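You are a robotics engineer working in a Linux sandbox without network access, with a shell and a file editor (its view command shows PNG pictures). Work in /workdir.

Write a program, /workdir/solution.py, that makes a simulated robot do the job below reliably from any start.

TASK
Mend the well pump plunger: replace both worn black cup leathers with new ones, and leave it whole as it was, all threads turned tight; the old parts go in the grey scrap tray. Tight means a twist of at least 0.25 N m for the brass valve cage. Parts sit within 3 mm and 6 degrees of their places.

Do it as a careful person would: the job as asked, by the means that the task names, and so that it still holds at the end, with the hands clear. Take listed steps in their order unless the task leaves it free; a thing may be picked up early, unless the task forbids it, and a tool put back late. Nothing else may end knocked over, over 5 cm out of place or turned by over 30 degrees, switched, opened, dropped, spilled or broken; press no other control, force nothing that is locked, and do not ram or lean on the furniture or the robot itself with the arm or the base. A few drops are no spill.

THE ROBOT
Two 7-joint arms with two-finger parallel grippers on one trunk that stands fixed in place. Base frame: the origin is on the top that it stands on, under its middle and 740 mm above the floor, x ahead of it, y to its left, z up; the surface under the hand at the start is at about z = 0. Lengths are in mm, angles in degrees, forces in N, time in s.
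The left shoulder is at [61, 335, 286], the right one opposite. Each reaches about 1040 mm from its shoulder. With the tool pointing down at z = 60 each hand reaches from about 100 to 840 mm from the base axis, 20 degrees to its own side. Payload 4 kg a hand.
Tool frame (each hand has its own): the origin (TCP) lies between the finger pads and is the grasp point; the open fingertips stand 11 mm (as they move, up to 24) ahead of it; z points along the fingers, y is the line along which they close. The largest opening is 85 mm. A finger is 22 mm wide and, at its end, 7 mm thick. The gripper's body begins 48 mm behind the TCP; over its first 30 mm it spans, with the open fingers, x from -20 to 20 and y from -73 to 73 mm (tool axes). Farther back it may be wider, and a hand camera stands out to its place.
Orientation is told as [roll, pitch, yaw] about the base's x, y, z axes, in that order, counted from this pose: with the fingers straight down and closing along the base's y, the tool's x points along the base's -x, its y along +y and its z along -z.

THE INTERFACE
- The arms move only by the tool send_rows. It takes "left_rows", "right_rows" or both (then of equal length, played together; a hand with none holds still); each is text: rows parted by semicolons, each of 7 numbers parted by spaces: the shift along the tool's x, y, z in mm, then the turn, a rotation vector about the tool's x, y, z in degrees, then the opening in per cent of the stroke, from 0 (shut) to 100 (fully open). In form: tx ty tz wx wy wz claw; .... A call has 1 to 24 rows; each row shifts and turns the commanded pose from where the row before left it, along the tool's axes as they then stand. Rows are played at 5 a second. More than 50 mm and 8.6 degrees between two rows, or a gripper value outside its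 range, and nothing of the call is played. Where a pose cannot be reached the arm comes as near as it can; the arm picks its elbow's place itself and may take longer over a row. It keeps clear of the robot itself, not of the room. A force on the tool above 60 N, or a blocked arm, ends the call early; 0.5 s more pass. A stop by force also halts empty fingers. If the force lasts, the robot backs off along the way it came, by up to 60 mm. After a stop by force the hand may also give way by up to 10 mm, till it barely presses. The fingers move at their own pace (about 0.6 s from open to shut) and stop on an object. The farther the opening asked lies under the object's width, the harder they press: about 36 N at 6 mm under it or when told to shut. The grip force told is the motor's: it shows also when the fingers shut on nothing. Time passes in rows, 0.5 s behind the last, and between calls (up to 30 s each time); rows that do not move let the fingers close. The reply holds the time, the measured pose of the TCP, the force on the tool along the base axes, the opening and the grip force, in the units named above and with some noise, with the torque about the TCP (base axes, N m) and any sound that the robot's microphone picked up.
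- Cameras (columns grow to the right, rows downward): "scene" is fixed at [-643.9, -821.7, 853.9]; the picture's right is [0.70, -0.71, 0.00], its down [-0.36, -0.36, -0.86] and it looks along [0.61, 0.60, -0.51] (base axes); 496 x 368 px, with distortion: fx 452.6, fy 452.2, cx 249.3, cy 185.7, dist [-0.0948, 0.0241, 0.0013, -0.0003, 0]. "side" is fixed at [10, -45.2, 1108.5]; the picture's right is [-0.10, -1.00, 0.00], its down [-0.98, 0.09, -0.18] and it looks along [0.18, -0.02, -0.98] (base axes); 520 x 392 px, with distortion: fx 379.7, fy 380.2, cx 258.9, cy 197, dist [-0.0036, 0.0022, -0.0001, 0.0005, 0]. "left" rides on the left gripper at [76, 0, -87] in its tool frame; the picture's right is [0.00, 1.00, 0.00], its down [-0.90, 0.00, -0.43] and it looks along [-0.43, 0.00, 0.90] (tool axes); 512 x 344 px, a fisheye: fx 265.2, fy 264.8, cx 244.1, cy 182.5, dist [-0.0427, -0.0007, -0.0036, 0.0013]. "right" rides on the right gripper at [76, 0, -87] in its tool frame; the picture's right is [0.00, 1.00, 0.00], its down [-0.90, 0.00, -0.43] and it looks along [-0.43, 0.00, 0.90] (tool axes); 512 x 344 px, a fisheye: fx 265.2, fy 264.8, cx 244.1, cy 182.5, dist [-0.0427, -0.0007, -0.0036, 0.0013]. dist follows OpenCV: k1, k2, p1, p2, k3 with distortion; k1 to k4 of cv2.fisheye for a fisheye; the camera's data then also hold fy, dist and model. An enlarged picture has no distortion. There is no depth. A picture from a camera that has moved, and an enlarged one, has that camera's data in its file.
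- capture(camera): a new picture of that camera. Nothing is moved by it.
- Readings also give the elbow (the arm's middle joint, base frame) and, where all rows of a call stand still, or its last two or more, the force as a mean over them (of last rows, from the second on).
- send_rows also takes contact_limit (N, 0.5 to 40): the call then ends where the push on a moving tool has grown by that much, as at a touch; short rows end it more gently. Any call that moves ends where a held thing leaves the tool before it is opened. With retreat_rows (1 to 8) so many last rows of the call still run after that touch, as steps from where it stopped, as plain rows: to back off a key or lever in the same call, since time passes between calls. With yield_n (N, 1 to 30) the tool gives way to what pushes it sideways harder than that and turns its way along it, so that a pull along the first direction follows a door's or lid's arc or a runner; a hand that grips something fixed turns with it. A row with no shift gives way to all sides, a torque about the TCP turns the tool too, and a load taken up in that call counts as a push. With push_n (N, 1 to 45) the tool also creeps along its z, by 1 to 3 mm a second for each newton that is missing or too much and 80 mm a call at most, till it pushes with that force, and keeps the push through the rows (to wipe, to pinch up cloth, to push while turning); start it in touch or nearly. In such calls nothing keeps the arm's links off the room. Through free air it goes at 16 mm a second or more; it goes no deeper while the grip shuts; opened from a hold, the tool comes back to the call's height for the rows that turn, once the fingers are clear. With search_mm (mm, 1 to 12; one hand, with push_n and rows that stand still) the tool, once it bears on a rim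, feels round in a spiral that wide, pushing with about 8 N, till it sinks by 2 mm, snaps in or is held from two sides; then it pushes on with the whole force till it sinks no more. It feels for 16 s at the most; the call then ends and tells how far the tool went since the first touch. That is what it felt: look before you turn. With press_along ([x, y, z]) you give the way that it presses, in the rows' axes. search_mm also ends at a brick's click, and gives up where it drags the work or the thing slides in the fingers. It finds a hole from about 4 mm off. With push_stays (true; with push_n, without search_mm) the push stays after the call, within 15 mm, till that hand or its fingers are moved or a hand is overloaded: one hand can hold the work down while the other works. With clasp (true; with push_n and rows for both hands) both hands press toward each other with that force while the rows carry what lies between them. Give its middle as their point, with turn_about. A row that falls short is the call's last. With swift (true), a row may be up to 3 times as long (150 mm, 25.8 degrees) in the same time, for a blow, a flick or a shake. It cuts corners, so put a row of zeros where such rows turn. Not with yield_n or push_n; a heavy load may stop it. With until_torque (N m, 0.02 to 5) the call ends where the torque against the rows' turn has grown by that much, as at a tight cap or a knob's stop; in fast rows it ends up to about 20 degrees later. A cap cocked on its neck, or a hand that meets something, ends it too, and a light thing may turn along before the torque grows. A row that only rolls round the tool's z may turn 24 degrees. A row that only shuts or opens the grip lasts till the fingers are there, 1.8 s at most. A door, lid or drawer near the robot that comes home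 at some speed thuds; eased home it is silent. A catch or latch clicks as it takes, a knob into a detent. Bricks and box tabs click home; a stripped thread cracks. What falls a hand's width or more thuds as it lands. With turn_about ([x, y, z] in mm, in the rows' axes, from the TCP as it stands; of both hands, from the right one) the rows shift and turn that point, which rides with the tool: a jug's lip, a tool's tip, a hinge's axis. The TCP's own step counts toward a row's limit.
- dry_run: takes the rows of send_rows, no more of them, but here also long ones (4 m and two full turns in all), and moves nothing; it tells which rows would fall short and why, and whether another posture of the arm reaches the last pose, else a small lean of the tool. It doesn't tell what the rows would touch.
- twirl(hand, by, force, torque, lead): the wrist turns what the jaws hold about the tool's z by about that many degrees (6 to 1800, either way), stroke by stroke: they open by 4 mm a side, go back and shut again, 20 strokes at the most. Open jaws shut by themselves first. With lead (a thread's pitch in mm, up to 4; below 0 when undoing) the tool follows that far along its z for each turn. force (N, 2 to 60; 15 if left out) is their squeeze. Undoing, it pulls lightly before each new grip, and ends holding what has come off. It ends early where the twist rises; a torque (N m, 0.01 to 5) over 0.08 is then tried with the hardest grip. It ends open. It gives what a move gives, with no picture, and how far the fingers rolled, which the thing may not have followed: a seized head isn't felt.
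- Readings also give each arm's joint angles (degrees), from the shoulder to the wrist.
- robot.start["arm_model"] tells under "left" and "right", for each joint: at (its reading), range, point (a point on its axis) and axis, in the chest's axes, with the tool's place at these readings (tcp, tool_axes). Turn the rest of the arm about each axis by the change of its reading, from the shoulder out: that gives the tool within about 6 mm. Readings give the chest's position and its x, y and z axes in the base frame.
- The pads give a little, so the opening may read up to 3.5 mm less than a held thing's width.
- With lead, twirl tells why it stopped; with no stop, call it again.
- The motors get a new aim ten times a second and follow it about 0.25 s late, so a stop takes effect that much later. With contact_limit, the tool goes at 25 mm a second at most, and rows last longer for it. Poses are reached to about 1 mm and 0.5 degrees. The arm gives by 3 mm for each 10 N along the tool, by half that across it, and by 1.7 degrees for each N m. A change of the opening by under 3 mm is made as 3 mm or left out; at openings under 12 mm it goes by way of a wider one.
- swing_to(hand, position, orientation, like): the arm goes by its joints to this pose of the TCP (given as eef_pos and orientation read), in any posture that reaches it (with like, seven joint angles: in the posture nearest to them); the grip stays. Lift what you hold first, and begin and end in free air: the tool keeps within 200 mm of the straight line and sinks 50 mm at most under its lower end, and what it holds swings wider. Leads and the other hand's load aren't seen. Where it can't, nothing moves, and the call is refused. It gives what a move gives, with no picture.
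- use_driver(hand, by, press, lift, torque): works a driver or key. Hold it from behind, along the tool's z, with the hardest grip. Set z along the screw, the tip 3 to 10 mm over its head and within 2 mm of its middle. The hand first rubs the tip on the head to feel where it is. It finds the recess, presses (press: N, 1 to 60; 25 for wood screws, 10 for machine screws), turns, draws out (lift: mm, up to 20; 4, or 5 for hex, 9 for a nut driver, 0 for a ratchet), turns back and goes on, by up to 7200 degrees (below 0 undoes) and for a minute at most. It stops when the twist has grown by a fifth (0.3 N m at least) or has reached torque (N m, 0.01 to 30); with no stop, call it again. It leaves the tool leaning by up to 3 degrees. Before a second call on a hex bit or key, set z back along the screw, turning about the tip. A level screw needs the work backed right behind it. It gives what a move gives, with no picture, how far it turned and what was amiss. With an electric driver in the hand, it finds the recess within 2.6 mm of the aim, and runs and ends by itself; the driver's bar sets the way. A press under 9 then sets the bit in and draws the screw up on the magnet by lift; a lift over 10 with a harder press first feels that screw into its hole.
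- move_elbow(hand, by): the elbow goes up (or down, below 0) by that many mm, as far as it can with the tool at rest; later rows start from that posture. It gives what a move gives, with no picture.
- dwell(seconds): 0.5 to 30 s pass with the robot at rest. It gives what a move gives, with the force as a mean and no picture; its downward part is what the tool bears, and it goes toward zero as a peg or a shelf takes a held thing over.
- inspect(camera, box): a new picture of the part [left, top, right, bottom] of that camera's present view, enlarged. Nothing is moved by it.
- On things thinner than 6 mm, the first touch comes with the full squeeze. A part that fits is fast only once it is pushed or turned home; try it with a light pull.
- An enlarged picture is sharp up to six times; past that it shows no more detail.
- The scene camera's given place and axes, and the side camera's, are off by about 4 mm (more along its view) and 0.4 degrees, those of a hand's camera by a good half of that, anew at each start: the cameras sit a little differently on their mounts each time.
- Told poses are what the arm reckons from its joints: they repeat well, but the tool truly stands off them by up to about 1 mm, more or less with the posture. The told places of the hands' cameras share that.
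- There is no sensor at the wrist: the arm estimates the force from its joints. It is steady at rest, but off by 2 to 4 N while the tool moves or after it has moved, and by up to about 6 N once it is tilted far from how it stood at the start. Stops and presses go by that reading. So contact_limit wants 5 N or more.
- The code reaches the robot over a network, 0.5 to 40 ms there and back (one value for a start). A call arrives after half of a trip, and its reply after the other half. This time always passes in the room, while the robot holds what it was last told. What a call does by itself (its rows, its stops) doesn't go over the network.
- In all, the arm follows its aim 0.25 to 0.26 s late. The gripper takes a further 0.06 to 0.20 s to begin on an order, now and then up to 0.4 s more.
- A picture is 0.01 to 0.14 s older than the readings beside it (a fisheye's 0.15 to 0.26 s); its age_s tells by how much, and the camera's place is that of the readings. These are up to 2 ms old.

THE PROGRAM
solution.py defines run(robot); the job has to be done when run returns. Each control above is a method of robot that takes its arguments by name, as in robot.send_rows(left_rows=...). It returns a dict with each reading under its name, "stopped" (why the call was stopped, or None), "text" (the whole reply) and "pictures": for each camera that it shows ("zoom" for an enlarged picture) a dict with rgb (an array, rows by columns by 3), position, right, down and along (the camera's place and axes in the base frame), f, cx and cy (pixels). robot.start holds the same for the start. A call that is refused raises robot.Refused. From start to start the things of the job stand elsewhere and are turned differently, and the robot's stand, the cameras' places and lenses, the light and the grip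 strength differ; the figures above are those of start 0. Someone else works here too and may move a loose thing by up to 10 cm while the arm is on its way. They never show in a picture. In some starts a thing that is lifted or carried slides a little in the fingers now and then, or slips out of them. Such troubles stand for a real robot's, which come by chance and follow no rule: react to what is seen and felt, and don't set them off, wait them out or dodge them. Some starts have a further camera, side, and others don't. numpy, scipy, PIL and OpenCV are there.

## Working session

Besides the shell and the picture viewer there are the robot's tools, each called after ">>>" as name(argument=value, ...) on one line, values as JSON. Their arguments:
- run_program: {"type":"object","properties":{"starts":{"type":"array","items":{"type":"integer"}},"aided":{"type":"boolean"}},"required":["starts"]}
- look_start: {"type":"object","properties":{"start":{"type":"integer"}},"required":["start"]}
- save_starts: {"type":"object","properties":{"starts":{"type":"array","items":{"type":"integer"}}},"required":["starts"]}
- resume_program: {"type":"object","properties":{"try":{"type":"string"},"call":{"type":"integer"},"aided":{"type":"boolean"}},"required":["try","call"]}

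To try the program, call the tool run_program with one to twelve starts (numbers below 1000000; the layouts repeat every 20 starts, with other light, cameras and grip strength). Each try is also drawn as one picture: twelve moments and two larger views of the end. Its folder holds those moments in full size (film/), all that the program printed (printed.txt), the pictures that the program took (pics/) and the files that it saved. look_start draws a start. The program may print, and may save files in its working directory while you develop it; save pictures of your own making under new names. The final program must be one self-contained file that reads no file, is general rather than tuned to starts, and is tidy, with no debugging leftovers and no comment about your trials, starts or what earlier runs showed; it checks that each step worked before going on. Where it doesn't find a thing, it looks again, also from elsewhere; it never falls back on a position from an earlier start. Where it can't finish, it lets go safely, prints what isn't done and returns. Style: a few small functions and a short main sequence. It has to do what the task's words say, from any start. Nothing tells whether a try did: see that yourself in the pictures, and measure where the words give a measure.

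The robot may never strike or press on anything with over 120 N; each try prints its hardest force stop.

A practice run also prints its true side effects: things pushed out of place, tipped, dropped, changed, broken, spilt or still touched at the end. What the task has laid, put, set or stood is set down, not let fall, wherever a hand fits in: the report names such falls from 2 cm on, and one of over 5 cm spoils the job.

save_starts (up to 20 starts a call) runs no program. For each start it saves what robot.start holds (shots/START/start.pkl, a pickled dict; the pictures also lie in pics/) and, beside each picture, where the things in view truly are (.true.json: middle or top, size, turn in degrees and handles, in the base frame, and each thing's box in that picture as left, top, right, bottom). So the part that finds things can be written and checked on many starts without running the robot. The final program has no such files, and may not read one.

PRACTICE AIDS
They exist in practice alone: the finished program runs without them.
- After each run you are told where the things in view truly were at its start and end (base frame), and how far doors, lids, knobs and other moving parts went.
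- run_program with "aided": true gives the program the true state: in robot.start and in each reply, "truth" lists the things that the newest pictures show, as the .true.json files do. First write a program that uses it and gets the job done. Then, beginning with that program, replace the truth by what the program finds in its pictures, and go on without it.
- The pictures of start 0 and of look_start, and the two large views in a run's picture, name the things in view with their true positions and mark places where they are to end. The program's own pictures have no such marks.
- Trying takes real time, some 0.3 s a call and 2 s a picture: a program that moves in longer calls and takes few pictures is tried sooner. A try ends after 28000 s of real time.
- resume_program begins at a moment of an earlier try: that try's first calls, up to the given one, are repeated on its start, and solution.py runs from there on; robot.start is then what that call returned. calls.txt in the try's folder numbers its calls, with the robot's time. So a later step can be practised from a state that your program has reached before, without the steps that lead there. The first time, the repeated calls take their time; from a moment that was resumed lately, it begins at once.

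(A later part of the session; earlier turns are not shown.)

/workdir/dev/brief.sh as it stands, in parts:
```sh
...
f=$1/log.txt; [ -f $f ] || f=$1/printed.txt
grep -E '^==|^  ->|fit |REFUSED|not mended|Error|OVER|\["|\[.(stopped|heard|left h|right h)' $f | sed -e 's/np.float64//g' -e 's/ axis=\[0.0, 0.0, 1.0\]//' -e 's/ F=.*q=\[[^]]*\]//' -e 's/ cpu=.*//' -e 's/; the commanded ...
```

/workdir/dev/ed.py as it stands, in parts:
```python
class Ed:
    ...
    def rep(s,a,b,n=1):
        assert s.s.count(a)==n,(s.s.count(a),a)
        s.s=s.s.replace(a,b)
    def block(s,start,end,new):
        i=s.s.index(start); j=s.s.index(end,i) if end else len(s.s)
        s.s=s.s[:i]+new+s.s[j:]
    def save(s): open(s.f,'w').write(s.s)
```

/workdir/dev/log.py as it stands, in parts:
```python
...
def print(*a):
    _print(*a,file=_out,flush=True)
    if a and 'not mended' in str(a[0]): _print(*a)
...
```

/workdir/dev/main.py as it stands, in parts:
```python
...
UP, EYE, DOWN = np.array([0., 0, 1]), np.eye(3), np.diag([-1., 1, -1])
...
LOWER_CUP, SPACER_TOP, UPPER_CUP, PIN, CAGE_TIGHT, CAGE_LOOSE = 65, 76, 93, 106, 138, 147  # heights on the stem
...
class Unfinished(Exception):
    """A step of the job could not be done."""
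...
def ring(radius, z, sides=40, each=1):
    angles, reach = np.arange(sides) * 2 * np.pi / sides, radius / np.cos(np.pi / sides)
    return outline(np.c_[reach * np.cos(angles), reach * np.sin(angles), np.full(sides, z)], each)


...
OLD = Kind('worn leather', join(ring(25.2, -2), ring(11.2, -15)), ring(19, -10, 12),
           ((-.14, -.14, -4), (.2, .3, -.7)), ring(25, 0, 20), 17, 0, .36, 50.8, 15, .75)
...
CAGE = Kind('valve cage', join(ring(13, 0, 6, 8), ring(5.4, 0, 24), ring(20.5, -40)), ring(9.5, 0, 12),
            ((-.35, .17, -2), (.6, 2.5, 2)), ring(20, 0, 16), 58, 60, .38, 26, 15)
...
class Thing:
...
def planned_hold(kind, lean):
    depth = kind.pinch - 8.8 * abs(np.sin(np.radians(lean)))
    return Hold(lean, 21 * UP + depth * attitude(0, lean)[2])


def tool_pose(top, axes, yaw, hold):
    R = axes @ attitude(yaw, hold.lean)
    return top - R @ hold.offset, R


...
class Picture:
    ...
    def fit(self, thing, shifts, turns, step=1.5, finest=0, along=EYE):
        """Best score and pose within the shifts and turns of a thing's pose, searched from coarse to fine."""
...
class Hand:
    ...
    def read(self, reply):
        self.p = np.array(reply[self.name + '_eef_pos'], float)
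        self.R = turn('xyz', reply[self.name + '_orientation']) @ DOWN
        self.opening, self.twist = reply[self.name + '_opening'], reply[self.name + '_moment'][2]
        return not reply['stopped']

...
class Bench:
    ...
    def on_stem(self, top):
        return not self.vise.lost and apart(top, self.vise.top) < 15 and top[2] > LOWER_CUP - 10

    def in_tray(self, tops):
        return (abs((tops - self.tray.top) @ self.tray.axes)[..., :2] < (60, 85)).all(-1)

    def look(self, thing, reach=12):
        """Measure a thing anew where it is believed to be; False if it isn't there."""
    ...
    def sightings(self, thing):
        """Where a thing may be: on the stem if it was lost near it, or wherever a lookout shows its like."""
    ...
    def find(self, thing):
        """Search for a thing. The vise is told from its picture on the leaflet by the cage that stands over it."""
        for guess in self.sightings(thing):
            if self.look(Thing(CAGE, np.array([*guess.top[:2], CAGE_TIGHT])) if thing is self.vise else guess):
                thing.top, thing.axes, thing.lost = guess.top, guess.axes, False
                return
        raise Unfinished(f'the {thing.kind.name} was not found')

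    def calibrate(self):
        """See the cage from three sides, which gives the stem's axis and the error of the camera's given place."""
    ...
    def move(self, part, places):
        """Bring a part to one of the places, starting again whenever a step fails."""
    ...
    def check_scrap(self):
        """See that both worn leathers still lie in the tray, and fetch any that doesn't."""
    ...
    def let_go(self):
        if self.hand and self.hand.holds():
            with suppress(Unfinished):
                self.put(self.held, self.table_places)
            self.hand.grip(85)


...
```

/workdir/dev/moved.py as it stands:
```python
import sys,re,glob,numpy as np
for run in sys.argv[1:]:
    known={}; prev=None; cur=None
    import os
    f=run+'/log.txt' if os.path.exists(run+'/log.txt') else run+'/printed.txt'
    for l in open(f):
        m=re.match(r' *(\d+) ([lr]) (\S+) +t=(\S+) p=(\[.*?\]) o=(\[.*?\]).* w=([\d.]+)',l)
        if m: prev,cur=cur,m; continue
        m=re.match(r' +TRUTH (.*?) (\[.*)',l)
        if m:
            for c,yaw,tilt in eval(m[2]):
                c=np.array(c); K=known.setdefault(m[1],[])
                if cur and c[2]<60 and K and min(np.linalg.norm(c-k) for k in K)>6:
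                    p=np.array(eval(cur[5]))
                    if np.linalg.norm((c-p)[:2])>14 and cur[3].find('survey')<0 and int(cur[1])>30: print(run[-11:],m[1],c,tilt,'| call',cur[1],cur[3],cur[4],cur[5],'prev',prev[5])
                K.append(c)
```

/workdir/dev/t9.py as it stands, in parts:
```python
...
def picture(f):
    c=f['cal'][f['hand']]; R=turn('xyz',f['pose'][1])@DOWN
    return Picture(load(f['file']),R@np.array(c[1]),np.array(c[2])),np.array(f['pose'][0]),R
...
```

```bash
cd /workdir && cat > dev/t20.py <<'E'
import re,glob,numpy as np,sys
rows=[]
for f in sorted(glob.glob('runs/01[23]_*/log.txt')):
    L=open(f).read().split('\n'); tray=None
    for l in L:
        m=re.search(r'TRUTH (grey scrap tray|scrap tray)[^\[]*\[\(\[([-\d.]+), ([-\d.]+)',l)
        if m: tray=np.array([float(m[2]),float(m[3])])
        m=re.search(r'fit scrap tray from .* -> \[([-\d.]+), ([-\d.]+).* score=([-\d.]+) tint=\[([-\d.]+), ([-\d.]+), ([-\d.]+)',l)
        if m and tray is not None:
            v=[float(x) for x in m.groups()]
            rows.append((np.linalg.norm(np.array(v[:2])-tray),*v,f[5:16]))
good=np.array([r[:7] for r in rows if r[0]<8]); bad=[r for r in rows if r[0]>100]
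print(len(good),len(bad))
print('good pct',np.round(np.percentile(good[:,3:],[0,2,10,50,90,98,100],axis=0),2))
for r in sorted(bad,key=lambda r:-r[3])[:25]: print(np.round(r[:7],2),r[7])
E
python dev/t20.py; grep -h TRUTH runs/013_start52/log.txt | cut -c1-60 | awk '{$1="";print}' | sed 's/\[.*//' | sort | uniq -c
```

```text
100 33
good pct [[ 0.37 -0.21 -0.1  -0.99]
 [ 0.42 -0.2  -0.1  -0.88]
 [ 0.47 -0.19 -0.09 -0.73]
 [ 0.64 -0.18 -0.08 -0.5 ]
 [ 0.82 -0.16 -0.07 -0.26]
 [ 0.86 -0.14 -0.06 -0.21]
 [ 0.98 -0.14 -0.01 -0.14]]
[ 2.869e+02 -4.310e+01 -8.560e+01  5.500e-01 -1.200e-01 -3.000e-02
  1.900e-01] 013_start49
[ 3.2225e+02  5.7940e+02 -8.8000e+00  5.1000e-01 -2.1000e-01 -1.9000e-01
 -1.0900e+00] 013_start57
[ 2.881e+02  6.094e+02 -2.319e+02  4.700e-01 -2.100e-01 -1.800e-01
 -9.800e-01] 013_start52
[ 3.7379e+02  5.3500e+02 -1.1940e+02  4.6000e-01 -2.5000e-01 -2.1000e-01
 -1.0400e+00] 013_start58
[ 3.4346e+02  4.8620e+02 -6.6900e+01  4.4000e-01 -2.0000e-01 -1.8000e-01
 -1.0400e+00] 013_start55
[ 3.4779e+02  6.1500e+02 -6.6800e+01  4.2000e-01 -1.1000e-01 -1.0000e-02
  1.5000e-01] 013_start52
[ 2.256e+02  4.956e+02 -2.488e+02  4.200e-01 -2.400e-01 -1.900e-01
 -9.700e-01] 013_start53
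[ 3.8527e+02  5.4500e+02 -9.3100e+01  4.0000e-01 -1.6000e-01 -1.1000e-01
 -8.4000e-01] 013_start50
[ 3.5914e+02  6.3500e+02  2.2500e+01  4.0000e-01 -1.3000e-01 -5.0000e-02
 -6.4000e-01] 013_start51
[ 3.5758e+02  6.3560e+02 -8.1900e+01  4.0000e-01 -2.0000e-01 -1.3000e-01
 -1.0200e+00] 013_start59
[ 2.6782e+02 -4.2500e+01 -1.4690e+02  3.9000e-01 -1.2000e-01 -3.0000e-02
  1.9000e-01] 013_start49
[ 2.9145e+02 -5.7500e+01 -1.1190e+02  3.6000e-01 -9.0000e-02 -3.0000e-02
  1.4000e-01] 013_start49
[ 2.8845e+02  6.0940e+02 -2.2740e+02  3.6000e-01 -2.3000e-01 -1.9000e-01
 -1.0600e+00] 013_start52
[ 2.1122e+02  4.3060e+02 -2.3380e+02  3.5000e-01 -1.9000e-01 -1.4000e-01
 -1.0000e+00] 013_start44
[ 2.9427e+02  6.1310e+02 -2.2380e+02  3.5000e-01 -2.2000e-01 -1.8000e-01
 -9.7000e-01] 013_start52
[ 4.3963e+02  6.4560e+02  4.4400e+01  3.4000e-01 -1.1000e-01 -2.0000e-02
  1.5000e-01] 013_start52
[ 3.4548e+02  6.1500e+02 -7.1200e+01  3.4000e-01 -1.1000e-01 -2.0000e-02
  1.0000e-01] 013_start52
[ 3.0388e+02 -6.5600e+01 -3.0380e+02  3.3000e-01 -1.2000e-01 -3.0000e-02
  2.0000e-01] 013_start49
[ 3.7067e+02  6.9740e+02 -2.3980e+02  3.3000e-01 -6.0000e-02 -1.0000e-02
 -1.6400e+00] 013_start52
[ 4.2723e+02  6.8030e+02 -1.9300e+01  2.9000e-01 -9.0000e-02  1.0000e-02
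  1.0000e-02] 013_start52
[ 2.1715e+02  1.0560e+02 -2.7000e+02  2.9000e-01 -4.0000e-02  1.0000e-02
 -1.4500e+00] 013_start52
[ 2.2694e+02  9.5900e+01 -2.7150e+02  2.9000e-01 -3.0000e-02  0.0000e+00
 -1.5900e+00] 013_start52
[ 3.9459e+02  6.4560e+02 -2.8100e+01  2.8000e-01 -1.1000e-01 -2.0000e-02
  1.7000e-01] 013_start52
[ 2.5021e+02  8.0600e+01 -2.9750e+02  2.8000e-01 -2.0000e-02  2.0000e-02
 -1.5000e+00] 013_start52
[ 2.1602e+02  1.3000e+02 -3.5100e+02  2.7000e-01 -5.0000e-02  1.0000e-02
 -1.3300e+00] 013_start52
     68  brass valve cage 
     18  bronze spacer 
      4  grey scrap tray 
     20  new tan cup leather 
      1  pump cylinder 
      9  pump plunger leaflet 
      1  tallow crock 
     58  worn black cup leather 
```

```bash
cd /workdir && cat dev/ed.py; cat dev/t9.py; cat dev/getpics.py; cat dev/t_off.py | head -40; for r in 52 54 55 56 59; do echo "## $r"; grep -B14 -A1 'set_down False' runs/013_start$r/log.txt | grep -E 'TRUTH (worn|bronze)|look_in_hand \(|lower<set_down|set_down False' | sed -e 's/np.float64//g' -e 's/ M=.*q=\[[^]]*\]//' -e 's/ cpu=.*//' -e 's/; the commanded pose.*//' | cut -c1-170; done
```

```text
class Ed:
    def __init__(s,f='/workdir/dev/main.py'): s.f=f; s.s=open(f).read()
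    def rep(s,a,b,n=1):
        assert s.s.count(a)==n,(s.s.count(a),a)
        s.s=s.s.replace(a,b)
    def block(s,start,end,new):
        i=s.s.index(start); j=s.s.index(end,i) if end else len(s.s)
        s.s=s.s[:i]+new+s.s[j:]
    def save(s): open(s.f,'w').write(s.s)
import sys,time; sys.path.insert(0,'/workdir/dev')
from main import *
from t_off import load,truth,sheet
from getpics import fits
def picture(f):
    c=f['cal'][f['hand']]; R=turn('xyz',f['pose'][1])@DOWN
    return Picture(load(f['file']),R@np.array(c[1]),np.array(c[2])),np.array(f['pose'][0]),R
def show(pic,things,scale=1.0,gamma=0.5):
    im=cv2.resize((255*(pic.rgb/255.)**gamma).astype(np.uint8),None,fx=scale,fy=scale,interpolation=cv2.INTER_AREA if scale<1 else cv2.INTER_CUBIC)
    for t in things:
        u,v=pic.project(t.top+t.kind.edges[0]@t.axes.T)
        for p in zip((u+.5)*scale-.5,(v+.5)*scale-.5):
            if np.isfinite(p).all() and max(map(abs,p))<1e4: cv2.circle(im,(int(round(p[0]*16)),int(round(p[1]*16))),14,(0,255,0),-1,cv2.LINE_AA,4)
    return im
if __name__=='__main__':
    ims=[]
    for s in (24,36,37):
        F=[f for f in fits(f'runs/011_start{s}') if f['kind']=='worn leather' and 'find' not in f['where']][:6 if s==36 else 5 if s==24 else 5]
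        for f in F:
            print(f['file'],f['where'],f['top'],f['axis'],f['score']); pic,p,R=picture(f)
            ims.append(show(pic,[Thing(OLD,np.array(f['top']))],0.7))
    sheet(ims,'pics/a.png',4)
import re,glob,os
def fits(run):
    """(picture file, hand, pose, fit line) for the fits in a run's log"""
    f=run+'/log.txt' if os.path.exists(run+'/log.txt') else run+'/printed.txt'
    files=sorted([g for g in glob.glob(run+'/pics/*.png') if not os.path.basename(g).startswith('000')],key=lambda g:int(os.path.basename(g).split('_')[0])); out=[]; pic=None; cal={}; pose={}
    for l in open(f):
        m=re.match(r' *(\d+) ([lr]) (capture|inspect) (.*)',l)
        if m:
            pic=(files.pop(0),m[2],m[4]); continue
        m=re.match(r' *(\d+) ([lr]) .* p=(\[.*?\]) o=(\[.*?\]).* w=([\d.]+)',l)
        if m: pose[m[2]]=(eval(m[3]),eval(m[4]),float(m[5])); hand=m[2]; continue
        m=re.match(r'  -> calibrate (.*)',l)
        if m: cal[hand]=eval(m[1])
        m=re.match(r' +fit (.*) from (\[.*?\]) -> (\[.*?\]) yaw=(\S+) axis=(\[.*?\]) score=(\S+)',l)
        if m: out.append(dict(file=pic[0],hand=pic[1],where=pic[2],pose=pose[pic[1]],kind=m[1],start=eval(m[2]),top=eval(m[3]),yaw=float(m[4]),axis=eval(m[5]),score=float(m[6]),cal=cal))
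    return out
import sys,json,glob,time,re
sys.path.insert(0,'/workdir/dev')
from see import *
from PIL import Image
def load(f):
    f=f.replace('.png','').replace('.json','')
    d=json.load(open(f+'.json'))
    d={k:(np.array(v) if isinstance(v,list) else v) for k,v in d.items()}
    d['rgb']=np.array(Image.open(f+'.png').convert('RGB')); return d
def show(pic,items,scale=1.0,gamma=0.7):
    im=cv2.resize((255*(pic['rgb']/255.)**gamma).astype(np.uint8),None,fx=scale,fy=scale,interpolation=cv2.INTER_CUBIC)
    for shape,at,R in items:
        u,v=project(pic,at+shape[0]@R.T)
        for p in zip((u+.5)*scale-.5,(v+.5)*scale-.5):
            if np.isfinite(p).all() and max(map(abs,p))<1e4: cv2.circle(im,(int(round(p[0]*16)),int(round(p[1]*16))),20,(0,255,0),-1,cv2.LINE_AA,4)
    return im
def sheet(ims,out,cols):
    h=max(i.shape[0] for i in ims); w=max(i.shape[1] for i in ims)
    m=np.zeros((-(-len(ims)//cols)*h,cols*w,3),np.uint8)
    for k,i in enumerate(ims): m[k//cols*h:k//cols*h+i.shape[0],k%cols*w:k%cols*w+i.shape[1]]=i
    Image.fromarray(m).save(out)
def truth(s):
    things={}
    for f in glob.glob(f'/workdir/shots/{s%20}/pics/*.true.json'):
        for t in json.load(open(f))['things']: things[(t['name'],tuple(t.get('centre',t.get('top'))))]=t
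    by={}
    for (n,c),t in things.items(): by.setdefault(n,[]).append(t)
    return by
def tool(pic):
    A=np.array([pic['right'],pic['down'],pic['along']])
    return A
def run_pics(d):
    """pictures of a run with hand name and pose, from the log"""
    lines=[l for l in open(d+'/printed.txt') if re.match(r'[lr] (zoom|view) ',l)]
    files=[f for f in sorted(glob.glob(d+'/pics/*.png')) if not f.split('/')[-1].startswith('000') and re.search('(zoom|left|right).png',f)]
    out=[]
    files=files[len(files)-len(lines):]
    for l,f in zip(lines,files):
        pic=load(f); pic['file']=f; pic['hand']=l[0]
        pic['p']=np.array(eval(re.search(r'p=(\[.*?\])',l)[1])); pic['R']=turn('xyz',eval(re.search(r' o=(\[.*?\])',l)[1]))@DOWN
## 52
        TRUTH worn black cup leather [([321.0, -215.0, 113.0], -120.0, 0)]
  -> look_in_hand ((-7.9), [1.5, -0.5, 13.5])
        TRUTH worn black cup leather [([323.0, -212.0, 54.0], -120.0, 8)]
 164 l go<lower<set_down            t=221.3 p=[321.5, -213.8, 65.6] o=[0.0, -8.1, 60.3] F=[-1.4, -0.4, 0.7] 
        TRUTH worn black cup leather [([323.0, -212.0, 39.0], -120.0, 8)]
 165 l go<lower<set_down            t=222.7 p=[321.2, -212.8, 52.2] o=[0.0, -7.6, 59.8] F=[-1.8, -0.1, -0.2] 
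        TRUTH worn black cup leather [([322.0, -211.0, 26.0], -120.0, 8)]
 166 l go<lower<set_down            t=224.1 p=[321.8, -214.5, 41.4] o=[0.0, -7.9, 59.7] F=[-2.2, 2.1, 5.5] 
        TRUTH worn black cup leather [([323.0, -213.0, 15.0], -120.0, 8)]
 167 l go<lower<set_down            t=225.4 p=[322.3, -214.1, 39.6] o=[-0.1, -7.9, 59.7] F=[-0.8, 0.9, -0.9] ["stopped in row 3 (left hand): the force on the tool changed
        TRUTH worn black cup leather [([323.0, -213.0, 14.0], -120.0, 0)]
  -> set_down False
## 54
        TRUTH worn black cup leather [([172.0, -238.0, 122.0], 14.0, 0)]
  -> look_in_hand ((-6.8), [-1.0, 0.04, 7.0])
        TRUTH worn black cup leather [([171.0, -238.0, 56.0], 14.0, 7)]
 213 l go<lower<set_down            t=275.8 p=[173.4, -240.0, 58.9] o=[-0.2, -6.8, 120.1] F=[-0.4, -0.2, 3.2] 
        TRUTH worn black cup leather [([172.0, -238.0, 42.0], 14.0, 7)]
 214 l go<lower<set_down            t=277.1 p=[172.3, -240.6, 45.0] o=[-0.1, -6.7, 119.6] F=[-1.3, -3.0, 2.8] 
        TRUTH worn black cup leather [([171.0, -238.0, 28.0], 14.0, 7)]
 215 l go<lower<set_down            t=278.4 p=[172.4, -240.1, 31.9] o=[-0.1, -6.7, 120.1] F=[-1.8, -2.9, 1.8] 
        TRUTH worn black cup leather [([171.0, -238.0, 15.0], 14.0, 7)]
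 216 l go<lower<set_down            t=279.4 p=[172.3, -240.0, 31.9] o=[0.1, -6.6, 120.0] F=[-0.8, -2.7, 1.4] ["stopped in row 3 (left hand): the force on the tool changed
  -> set_down False
## 55
  -> look_in_hand ((-7.9), [-1.53, 0.03, 14.5])
        TRUTH worn black cup leather [([170.0, -164.0, 57.0], -105.0, 8)]
 165 l go<lower<set_down            t=227.3 p=[167.4, -168.2, 66.8] o=[-0.2, -8.1, 60.0] F=[1.7, 0.6, 0.0] 
        TRUTH worn black cup leather [([170.0, -164.0, 43.0], -105.0, 8)]
 166 l go<lower<set_down            t=228.6 p=[167.9, -168.9, 52.7] o=[0.4, -8.1, 59.9] F=[3.1, 0.6, -0.1] 
        TRUTH worn black cup leather [([170.0, -164.0, 29.0], -105.0, 8)]
 167 l go<lower<set_down            t=229.9 p=[167.7, -167.7, 39.3] o=[-0.1, -8.2, 60.0] F=[1.1, 1.4, 0.6] 
        TRUTH worn black cup leather [([170.0, -163.0, 16.0], -105.0, 8)]
 168 l go<lower<set_down            t=231.0 p=[167.7, -168.2, 39.2] o=[-0.1, -8.1, 59.9] F=[1.7, 0.0, -0.3] ["stopped in row 3 (left hand): the force on the tool changed 
        TRUTH worn black cup leather [([170.0, -164.0, 16.0], -105.0, 0)]
  -> set_down False
## 56
        TRUTH worn black cup leather [([321.0, -311.0, 117.0], -120.0, 0)]
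  -> look_in_hand ((-6.8), [0.53, 0.47, 11.0])
        TRUTH worn black cup leather [([319.0, -312.0, 55.0], -120.0, 7)]
 169 r go<lower<set_down            t=240.1 p=[318.8, -310.3, 63.3] o=[0.0, -7.0, -119.8] F=[1.0, -1.2, 0.6] 
        TRUTH worn black cup leather [([319.0, -312.0, 41.0], -120.0, 7)]
 170 r go<lower<set_down            t=241.4 p=[319.4, -310.2, 48.8] o=[-0.1, -6.6, -120.3] F=[0.5, 0.2, -0.8] 
        TRUTH worn black cup leather [([319.0, -312.0, 27.0], -120.0, 6)]
 171 r go<lower<set_down            t=242.7 p=[320.1, -310.0, 36.7] o=[-0.1, -6.5, -119.8] F=[0.9, 0.2, 1.7] 
        TRUTH worn black cup leather [([320.0, -312.0, 15.0], -120.0, 6)]
 172 r go<lower<set_down            t=243.7 p=[320.0, -310.0, 36.3] o=[0.0, -6.5, -119.7] F=[1.2, 0.2, -0.5] ["stopped in row 2 (right hand): the force on the tool change
        TRUTH worn black cup leather [([320.0, -312.0, 15.0], -120.0, 4)]
  -> set_down False
        TRUTH bronze spacer [([371.0, 35.0, 126.0], -90.0, 0)]
  -> look_in_hand ((-0.2), [-0.25, 0.26, 14.63])
        TRUTH bronze spacer [([371.0, 35.0, 58.0], -90.0, 0)]
 200 r go<lower<set_down            t=276.6 p=[370.6, 34.7, 69.5] o=[-0.1, -0.3, -90.1] F=[0.9, 0.4, -1.1] 
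        TRUTH bronze spacer [([371.0, 35.0, 40.0], -90.0, 0)]
 201 r go<lower<set_down            t=277.9 p=[369.7, 34.4, 56.7] o=[-0.1, -0.3, -89.6] F=[0.5, 0.4, -0.1] 
        TRUTH bronze spacer [([370.0, 35.0, 27.0], -90.0, 0)]
 202 r go<lower<set_down            t=279.2 p=[370.1, 34.5, 42.4] o=[-0.1, -0.3, -90.1] F=[0.1, -0.2, 0.0] 
        TRUTH bronze spacer [([370.0, 35.0, 12.0], -90.0, 0)]
 203 r go<lower<set_down            t=280.3 p=[369.9, 35.3, 42.3] o=[0.0, -0.2, -90.1] F=[0.2, -0.5, 0.4] ["stopped in row 3 (right hand): the force on the tool changed b
        TRUTH bronze spacer [([371.0, 36.0, 12.0], -90.0, 0)]
  -> set_down False
## 59
        TRUTH worn black cup leather [([322.0, -214.0, 122.0], -120.0, 0)]
  -> look_in_hand ((-6.8), [-0.49, 0.0, 6.5])
        TRUTH worn black cup leather [([323.0, -213.0, 56.0], -120.0, 7)]
 174 l go<lower<set_down            t=228.2 p=[320.7, -214.6, 59.0] o=[0.6, -7.0, 59.7] F=[-0.3, 1.4, -0.6] 
        TRUTH worn black cup leather [([321.0, -213.0, 42.0], -121.0, 7)]
 175 l go<lower<set_down            t=229.5 p=[321.4, -214.8, 44.9] o=[0.0, -6.5, 60.3] F=[-1.3, 0.6, -0.2] 
        TRUTH worn black cup leather [([322.0, -214.0, 28.0], -120.0, 7)]
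 176 l go<lower<set_down            t=230.8 p=[321.3, -214.6, 31.8] o=[0.0, -7.0, 59.7] F=[-0.4, -0.7, -1.8] 
        TRUTH worn black cup leather [([322.0, -213.0, 15.0], -121.0, 7)]
 177 l go<lower<set_down            t=231.8 p=[321.3, -214.6, 31.8] o=[0.1, -7.1, 59.8] F=[-0.5, 0.2, -0.2] ["stopped in row 2 (left hand): the force on the tool changed 
  -> set_down False
```

```bash
cd /workdir && cp dev/main.py dev/main_013.py && cat > dev/e1.py <<'E'
import sys; sys.path.insert(0,'/workdir/dev')
from ed import Ed
e=Ed()
e.rep("ring(54, -15, 16), ((-.4, -.16, -1.6), (-.1, -.01, .4)),","ring(54, -15, 16), ((-.4, -.15, -1.6), (-.11, -.03, .1)),")
e.rep("""        self.kind, self.top, self.axes, self.seat, self.lost = kind, top, axes, seat, top is None
""","""        self.kind, self.top, self.axes, self.seat = kind, top, axes, seat
        self.lost, self.score = top is None, 0
""")
e.rep("""        score, seen = picture.fit(thing, shifts, (0, 0, 30 if kind.period else 0), max(1.5, reach / 20))
        thing.lost = score < kind.least
""","""        thing.score, seen = picture.fit(thing, shifts, (0, 0, 30 if kind.period else 0), max(1.5, reach / 20))
        thing.lost = thing.score < kind.least
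""")
e.rep("""        taken = [t.top for t in self.things if not t.lost and t.kind.width]
        if not self.vise.lost:
            taken.append(self.vise.top + LOWER_CUP * UP)
""","""        taken = [t.top for t in self.things if t is not thing and not t.lost and t.kind.width and thing.kind.width]
        if not self.vise.lost:
            taken.append(self.vise.top + LOWER_CUP * UP)
""")
e.block("    def find(self, thing):","    def calibrate(self):",'''    def find(self, thing):
        """Search till a thing is seen clearly, or else settle for its best likeness.

        The vise is told from its picture on the leaflet by the cage that stands over it.
        """
        best = Thing(thing.kind)
        for guess in self.sightings(thing):
            proof = Thing(CAGE, np.array([*guess.top[:2], CAGE_TIGHT])) if thing is self.vise else guess
            if self.look(proof) and proof.score > best.score:
                best, best.score = guess, proof.score
            if best.score > proof.kind.least + .15:
                break
        if best.lost:
            raise Unfinished(f'the {thing.kind.name} was not found')
        thing.top, thing.axes, thing.lost = best.top, best.axes, False

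''')
e.rep("""        score, seen = picture.fit(part, (9, 1.6, 18), (0, 30, 0), 1, along=hand.R)
""","""        score, seen = picture.fit(part, (9, 1.6, 18), (0, 0 if part.kind is OLD else 30, 0), 1, along=hand.R)
""")
e.rep('''"""Measure how far a held part has slid and tilted between the fingers."""''','''"""Measure how far a held part has slid between the fingers and, unless it is too ragged to tell, tilted."""''')
e.rep("""        p, R = tool_pose(top, EYE, yaw, self.hold)
        highest = max(p[2], tool_pose(top, EYE, yaw, planned_hold(part.kind, self.hold.lean))[0][2]) + 3.5
        free = PIN + 4 + part.kind.tall - top[2] if self.on_stem(top) else 45
""","""        p, R = tool_pose(top, EYE, yaw, self.hold)
        free, margin = (PIN + 4 + part.kind.tall - top[2], 3.5) if self.on_stem(top) else (45, 6.5)
        highest = max(p[2], tool_pose(top, EYE, yaw, planned_hold(part.kind, self.hold.lean))[0][2]) + margin
""")
e.block("    def check_scrap(self):","    def let_go(self):",'''    def check_scrap(self):
        """See that both worn leathers still lie in the tray, and fetch any that doesn't."""
        for thing in self.tray, *self.old:
            self.find(thing)
        for part in self.old:
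            if not self.in_tray(part.top):
                self.move(part, self.tray_places)

''')
e.save()
E
python dev/e1.py && python dev/moved.py runs/013_* 2>&1 | cut -c1-200 | head -40; grep -n 'screw_on True' -B3 runs/013_start52/log.txt | cut -c1-120; sed -n '450,460p' runs/013_start52/calls.txt | cut -c1-150
```

```text
013_start54 new tan cup leather [243. 155.   9.] 0 | call 238 go<take<move 313.3 [197.8, 182.0, 49.7] prev [196.6, 182.7, 103.0]
013_start55 new tan cup leather [40. 97.  9.] 0 | call 301 go<carry<put 405.8 [75.1, 85.2, 140.6] prev [5.4, 113.4, 140.7]
653- 457 l grip<release_cage<screw_on   t=624.3 p=[309.9, 0.1, 145.2] o=[0.1, 0.1, 132.5] F=[-0.6, 0.5, -0.3] M=[0.11, 0
654- 459 l inspect zoom<look<release_cage
655-       fit valve cage from [310.3, 0.5, 137.6] -> [310.3, 0.9, 137.5] yaw=135.1 axis=[0.0, 0.0, 1.0] score=0.71 tint
656:  -> screw_on True
450 618.0 s dwell
451 618.8 s send_rows
452 619.8 s dwell
453 620.5 s send_rows
454 621.6 s dwell
455 622.3 s send_rows
456 623.4 s dwell
457 624.3 s send_rows
458 625.3 s dwell
459 625.4 s inspect
460 627.0 s send_rows
```

```bash
cd /workdir && cp dev/main.py solution.py && python -c "import ast;ast.parse(open('solution.py').read())"
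```

```text
(no output)
```

>>> run_program(starts=[60,61,62,63,64,65,66,67,68,72])

```text
start 60: the program ran to its end; ended at 630 s after 472 calls; force stops 0; side effects: none; picture: runs/014_start60/film.png
truly, at the start (base frame, mm): new tan cup leather middle [100.0, 64.0, 9.0], turned -162.0 degrees; bronze spacer middle [210.0, -50.0, 64.0], turned -90.0 degrees; new tan cup leather middle [396.0, 136.0, 9.0], turned 112.0 degrees; brass valve cage middle [210.0, -50.0, 109.0], turned -90.0 degrees; worn black cup leather middle [210.0, -50.0, 57.0], turned -90.0 degrees; worn black cup leather middle [210.0, -50.0, 84.0], turned -90.0 degrees; well scrap top [220.0, -300.0, 4.0], turned -90.0 degrees; pump plunger leaflet middle [561.0, 25.0, 133.0], turned -95.0 degrees; grey scrap tray middle [220.0, -300.0, 17.0], turned -90.0 degrees
truly, at the end (base frame, mm): new tan cup leather middle [210.0, -49.0, 56.0], turned -42.0 degrees; bronze spacer middle [211.0, -50.0, 64.0], turned -148.0 degrees; new tan cup leather middle [210.0, -51.0, 84.0], turned 52.0 degrees; brass valve cage middle [210.0, -50.0, 109.0], turned 124.0 degrees; worn black cup leather middle [222.0, -336.0, 13.0], turned 104.0 degrees; worn black cup leather middle [219.0, -268.0, 13.0], turned -105.0 degrees; well scrap top [220.0, -300.0, 4.0], turned -90.0 degrees

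start 61: the program ran to its end; ended at 610 s after 452 calls; force stops 0; side effects: none; picture: runs/014_start61/film.png
truly, at the start (base frame, mm): new tan cup leather middle [303.0, 208.0, 9.0], turned 93.0 degrees; bronze spacer middle [210.0, 50.0, 64.0], turned -90.0 degrees; new tan cup leather middle [382.0, 303.0, 9.0], turned -177.0 degrees; brass valve cage middle [210.0, 50.0, 109.0], turned -90.0 degrees; worn black cup leather middle [210.0, 50.0, 57.0], turned -90.0 degrees; worn black cup leather middle [210.0, 50.0, 84.0], turned -90.0 degrees; well scrap top [220.0, -200.0, 4.0], turned -90.0 degrees; pump plunger leaflet middle [554.0, 176.0, 133.0], turned -93.0 degrees; pump cylinder middle [610.0, 500.0, 135.0], turned -90.0 degrees; grey scrap tray middle [220.0, -200.0, 17.0], turned -90.0 degrees
truly, at the end (base frame, mm): new tan cup leather middle [210.0, 50.0, 56.0], turned 82.0 degrees; bronze spacer middle [210.0, 50.0, 64.0], turned -91.0 degrees; new tan cup leather middle [210.0, 50.0, 84.0], turned 122.0 degrees; brass valve cage middle [210.0, 50.0, 109.0], turned -179.0 degrees; worn black cup leather middle [220.0, -241.0, 13.0], turned -45.0 degrees; worn black cup leather middle [221.0, -164.0, 13.0], turned -105.0 degrees; well scrap top [220.0, -200.0, 4.0], turned -90.0 degrees

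start 62: the program ran to its end; ended at 604 s after 448 calls; force stops 0; side effects: none; picture: runs/014_start62/film.png
truly, at the start (base frame, mm): new tan cup leather middle [273.0, 188.0, 9.0], turned 3.0 degrees; bronze spacer middle [260.0, 50.0, 64.0], turned -90.0 degrees; new tan cup leather middle [110.0, 65.0, 9.0], turned 27.0 degrees; brass valve cage middle [260.0, 50.0, 109.0], turned -90.0 degrees; worn black cup leather middle [260.0, 50.0, 57.0], turned -90.0 degrees; worn black cup leather middle [260.0, 50.0, 84.0], turned -90.0 degrees; well scrap top [270.0, -200.0, 4.0], turned -90.0 degrees; pump plunger leaflet middle [543.0, 146.0, 133.0], turned -105.0 degrees; grey scrap tray middle [270.0, -200.0, 17.0], turned -90.0 degrees
truly, at the end (base frame, mm): new tan cup leather middle [260.0, 50.0, 84.0], turned 2.0 degrees; bronze spacer middle [260.0, 51.0, 64.0], turned -18.0 degrees; new tan cup leather middle [261.0, 50.0, 56.0], turned -154.0 degrees; brass valve cage middle [260.0, 50.0, 109.0], turned 166.0 degrees; worn black cup leather middle [270.0, -238.0, 13.0], turned -47.0 degrees; worn black cup leather middle [271.0, -164.0, 13.0], turned -120.0 degrees; well scrap top [270.0, -200.0, 4.0], turned -90.0 degrees

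start 63: the program ran to its end; ended at 659 s after 512 calls; force stops 0; side effects: none; picture: runs/014_start63/film.png
truly, at the start (base frame, mm): new tan cup leather middle [190.0, 284.0, 9.0], turned 123.0 degrees; bronze spacer middle [210.0, 0.0, 64.0], turned -90.0 degrees; new tan cup leather middle [142.0, 103.0, 9.0], turned -23.0 degrees; brass valve cage middle [210.0, 0.0, 109.0], turned -90.0 degrees; worn black cup leather middle [210.0, 0.0, 57.0], turned -90.0 degrees; worn black cup leather middle [210.0, 0.0, 84.0], turned -90.0 degrees; well scrap top [220.0, -250.0, 4.0], turned -90.0 degrees; pump plunger leaflet middle [497.0, 118.0, 133.0], turned -90.0 degrees; pump cylinder middle [610.0, 450.0, 135.0], turned -90.0 degrees; grey scrap tray middle [220.0, -250.0, 17.0], turned -90.0 degrees
truly, at the end (base frame, mm): new tan cup leather middle [210.0, -1.0, 84.0], turned -133.0 degrees; bronze spacer middle [210.0, 0.0, 64.0], turned -148.0 degrees; new tan cup leather middle [210.0, 1.0, 56.0], turned 22.0 degrees; brass valve cage middle [210.0, 0.0, 109.0], turned -178.0 degrees; worn black cup leather middle [222.0, -286.0, 13.0], turned -46.0 degrees; worn black cup leather middle [226.0, -205.0, 13.0], turned -105.0 degrees; well scrap top [220.0, -250.0, 4.0], turned -90.0 degrees

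start 64: the program ran to its end; ended at 624 s after 466 calls; force stops 0; side effects: none; picture: runs/014_start64/film.png
truly, at the start (base frame, mm): new tan cup leather middle [283.0, 335.0, 9.0], turned 140.0 degrees; bronze spacer middle [210.0, 0.0, 64.0], turned -90.0 degrees; new tan cup leather middle [162.0, 219.0, 9.0], turned 127.0 degrees; brass valve cage middle [210.0, 0.0, 109.0], turned -90.0 degrees; worn black cup leather middle [210.0, 0.0, 57.0], turned -90.0 degrees; worn black cup leather middle [210.0, 0.0, 84.0], turned -90.0 degrees; well scrap top [220.0, -250.0, 4.0], turned -90.0 degrees; pump cylinder middle [610.0, 450.0, 135.0], turned -90.0 degrees; pump plunger leaflet middle [472.0, -95.0, 133.0], turned -91.0 degrees; grey scrap tray middle [220.0, -250.0, 17.0], turned -90.0 degrees
truly, at the end (base frame, mm): new tan cup leather middle [210.0, 0.0, 84.0], turned 125.0 degrees; bronze spacer middle [210.0, 1.0, 64.0], turned -153.0 degrees; new tan cup leather middle [210.0, 0.0, 56.0], turned -158.0 degrees; brass valve cage middle [210.0, 0.0, 109.0], turned -178.0 degrees; worn black cup leather middle [226.0, -277.0, 13.0], turned -47.0 degrees; worn black cup leather middle [222.0, -213.0, 13.0], turned -105.0 degrees; well scrap top [220.0, -250.0, 4.0], turned -90.0 degrees

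start 65: the program ran to its end; ended at 645 s after 489 calls; force stops 0; side effects: none; picture: runs/014_start65/film.png
truly, at the start (base frame, mm): new tan cup leather middle [279.0, 109.0, 9.0], turned 3.0 degrees; bronze spacer middle [310.0, -50.0, 64.0], turned -90.0 degrees; new tan cup leather middle [140.0, 178.0, 9.0], turned 27.0 degrees; brass valve cage middle [310.0, -50.0, 109.0], turned -90.0 degrees; worn black cup leather middle [310.0, -50.0, 57.0], turned -90.0 degrees; worn black cup leather middle [310.0, -50.0, 84.0], turned -90.0 degrees; well scrap top [320.0, -300.0, 4.0], turned -90.0 degrees; pump plunger leaflet middle [571.0, -161.0, 133.0], turned -83.0 degrees; grey scrap tray middle [320.0, -300.0, 17.0], turned -90.0 degrees
truly, at the end (base frame, mm): new tan cup leather middle [311.0, -50.0, 56.0], turned -87.0 degrees; bronze spacer middle [311.0, -50.0, 64.0], turned -76.0 degrees; new tan cup leather middle [310.0, -50.0, 84.0], turned -63.0 degrees; brass valve cage middle [310.0, -50.0, 109.0], turned 108.0 degrees; worn black cup leather middle [323.0, -334.0, 13.0], turned -50.0 degrees; worn black cup leather middle [324.0, -259.0, 13.0], turned -120.0 degrees; well scrap top [320.0, -300.0, 4.0], turned -90.0 degrees

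start 66: the program ran to its end; ended at 697 s after 544 calls; force stops 0; side effects: none; picture: runs/014_start66/film.png
truly, at the start (base frame, mm): new tan cup leather middle [236.0, 105.0, 9.0], turned 5.0 degrees; bronze spacer middle [210.0, -50.0, 64.0], turned -90.0 degrees; new tan cup leather middle [118.0, 66.0, 9.0], turned -47.0 degrees; brass valve cage middle [210.0, -50.0, 109.0], turned -90.0 degrees; worn black cup leather middle [210.0, -50.0, 57.0], turned -90.0 degrees; worn black cup leather middle [210.0, -50.0, 84.0], turned -90.0 degrees; well scrap top [220.0, -300.0, 4.0], turned -90.0 degrees; pump plunger leaflet middle [526.0, -34.0, 133.0], turned -90.0 degrees; grey scrap tray middle [220.0, -300.0, 17.0], turned -90.0 degrees; pump cylinder middle [610.0, 400.0, 135.0], turned -90.0 degrees
truly, at the end (base frame, mm): new tan cup leather middle [210.0, -51.0, 56.0], turned -2.0 degrees; bronze spacer middle [210.0, -51.0, 64.0], turned -90.0 degrees; new tan cup leather middle [210.0, -51.0, 84.0], turned -167.0 degrees; brass valve cage middle [210.0, -50.0, 109.0], turned -28.0 degrees; worn black cup leather middle [221.0, -335.0, 13.0], turned 102.0 degrees; worn black cup leather middle [223.0, -263.0, 13.0], turned -104.0 degrees; well scrap top [220.0, -300.0, 4.0], turned -90.0 degrees

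start 67: the program ran to its end; ended at 644 s after 471 calls; force stops 0; side effects: none; picture: runs/014_start67/film.png
truly, at the start (base frame, mm): new tan cup leather middle [299.0, 141.0, 9.0], turned 88.0 degrees; bronze spacer middle [210.0, 50.0, 64.0], turned -90.0 degrees; new tan cup leather middle [67.0, 218.0, 9.0], turned 104.0 degrees; brass valve cage middle [210.0, 50.0, 109.0], turned -90.0 degrees; worn black cup leather middle [210.0, 50.0, 57.0], turned -90.0 degrees; worn black cup leather middle [210.0, 50.0, 84.0], turned -90.0 degrees; well scrap top [220.0, -200.0, 4.0], turned -90.0 degrees; pump plunger leaflet middle [570.0, -48.0, 133.0], turned -94.0 degrees; pump cylinder middle [610.0, 500.0, 135.0], turned -90.0 degrees; grey scrap tray middle [220.0, -200.0, 17.0], turned -90.0 degrees
truly, at the end (base frame, mm): new tan cup leather middle [210.0, 50.0, 56.0], turned 87.0 degrees; bronze spacer middle [210.0, 50.0, 64.0], turned -96.0 degrees; new tan cup leather middle [210.0, 51.0, 84.0], turned 53.0 degrees; brass valve cage middle [210.0, 50.0, 109.0], turned 152.0 degrees; worn black cup leather middle [221.0, -241.0, 13.0], turned -47.0 degrees; worn black cup leather middle [222.0, -165.0, 13.0], turned -114.0 degrees; well scrap top [220.0, -200.0, 4.0], turned -90.0 degrees

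start 68: the program ran to its end; ended at 605 s after 451 calls; force stops 0; side effects: none; picture: runs/014_start68/film.png
truly, at the start (base frame, mm): new tan cup leather middle [439.0, 181.0, 9.0], turned 87.0 degrees; bronze spacer middle [260.0, 50.0, 64.0], turned -90.0 degrees; new tan cup leather middle [278.0, 303.0, 9.0], turned -69.0 degrees; brass valve cage middle [260.0, 50.0, 109.0], turned -90.0 degrees; worn black cup leather middle [260.0, 50.0, 57.0], turned -90.0 degrees; worn black cup leather middle [260.0, 50.0, 84.0], turned -90.0 degrees; well scrap top [270.0, -200.0, 4.0], turned -90.0 degrees; pump plunger leaflet middle [544.0, -82.0, 133.0], turned -90.0 degrees; grey scrap tray middle [270.0, -200.0, 17.0], turned -90.0 degrees
truly, at the end (base frame, mm): new tan cup leather middle [260.0, 50.0, 84.0], turned 27.0 degrees; bronze spacer middle [260.0, 49.0, 64.0], turned -165.0 degrees; new tan cup leather middle [260.0, 49.0, 56.0], turned -7.0 degrees; brass valve cage middle [260.0, 50.0, 109.0], turned -178.0 degrees; worn black cup leather middle [274.0, -232.0, 13.0], turned -47.0 degrees; worn black cup leather middle [270.0, -169.0, 13.0], turned -121.0 degrees; well scrap top [270.0, -200.0, 4.0], turned -90.0 degrees

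start 72: the program ran to its end; ended at 657 s after 502 calls; force stops 0; side effects: none; picture: runs/014_start72/film.png
truly, at the start (base frame, mm): new tan cup leather middle [371.0, 379.0, 9.0], turned 48.0 degrees; bronze spacer middle [310.0, 0.0, 64.0], turned -90.0 degrees; new tan cup leather middle [213.0, -25.0, 9.0], turned 31.0 degrees; brass valve cage middle [310.0, 0.0, 109.0], turned -90.0 degrees; worn black cup leather middle [310.0, 0.0, 57.0], turned -90.0 degrees; worn black cup leather middle [310.0, 0.0, 84.0], turned -90.0 degrees; well scrap top [320.0, -250.0, 4.0], turned -90.0 degrees; pump plunger leaflet middle [666.0, -93.0, 133.0], turned -98.0 degrees; grey scrap tray middle [320.0, -250.0, 17.0], turned -90.0 degrees; pump cylinder middle [710.0, 450.0, 135.0], turned -90.0 degrees
truly, at the end (base frame, mm): new tan cup leather middle [311.0, 0.0, 84.0], turned -13.0 degrees; bronze spacer middle [310.0, 1.0, 64.0], turned -90.0 degrees; new tan cup leather middle [309.0, 0.0, 56.0], turned 16.0 degrees; brass valve cage middle [310.0, 0.0, 109.0], turned 167.0 degrees; worn black cup leather middle [327.0, -276.0, 13.0], turned -46.0 degrees; worn black cup leather middle [321.0, -214.0, 13.0], turned -120.0 degrees; well scrap top [320.0, -250.0, 4.0], turned -90.0 degrees
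```

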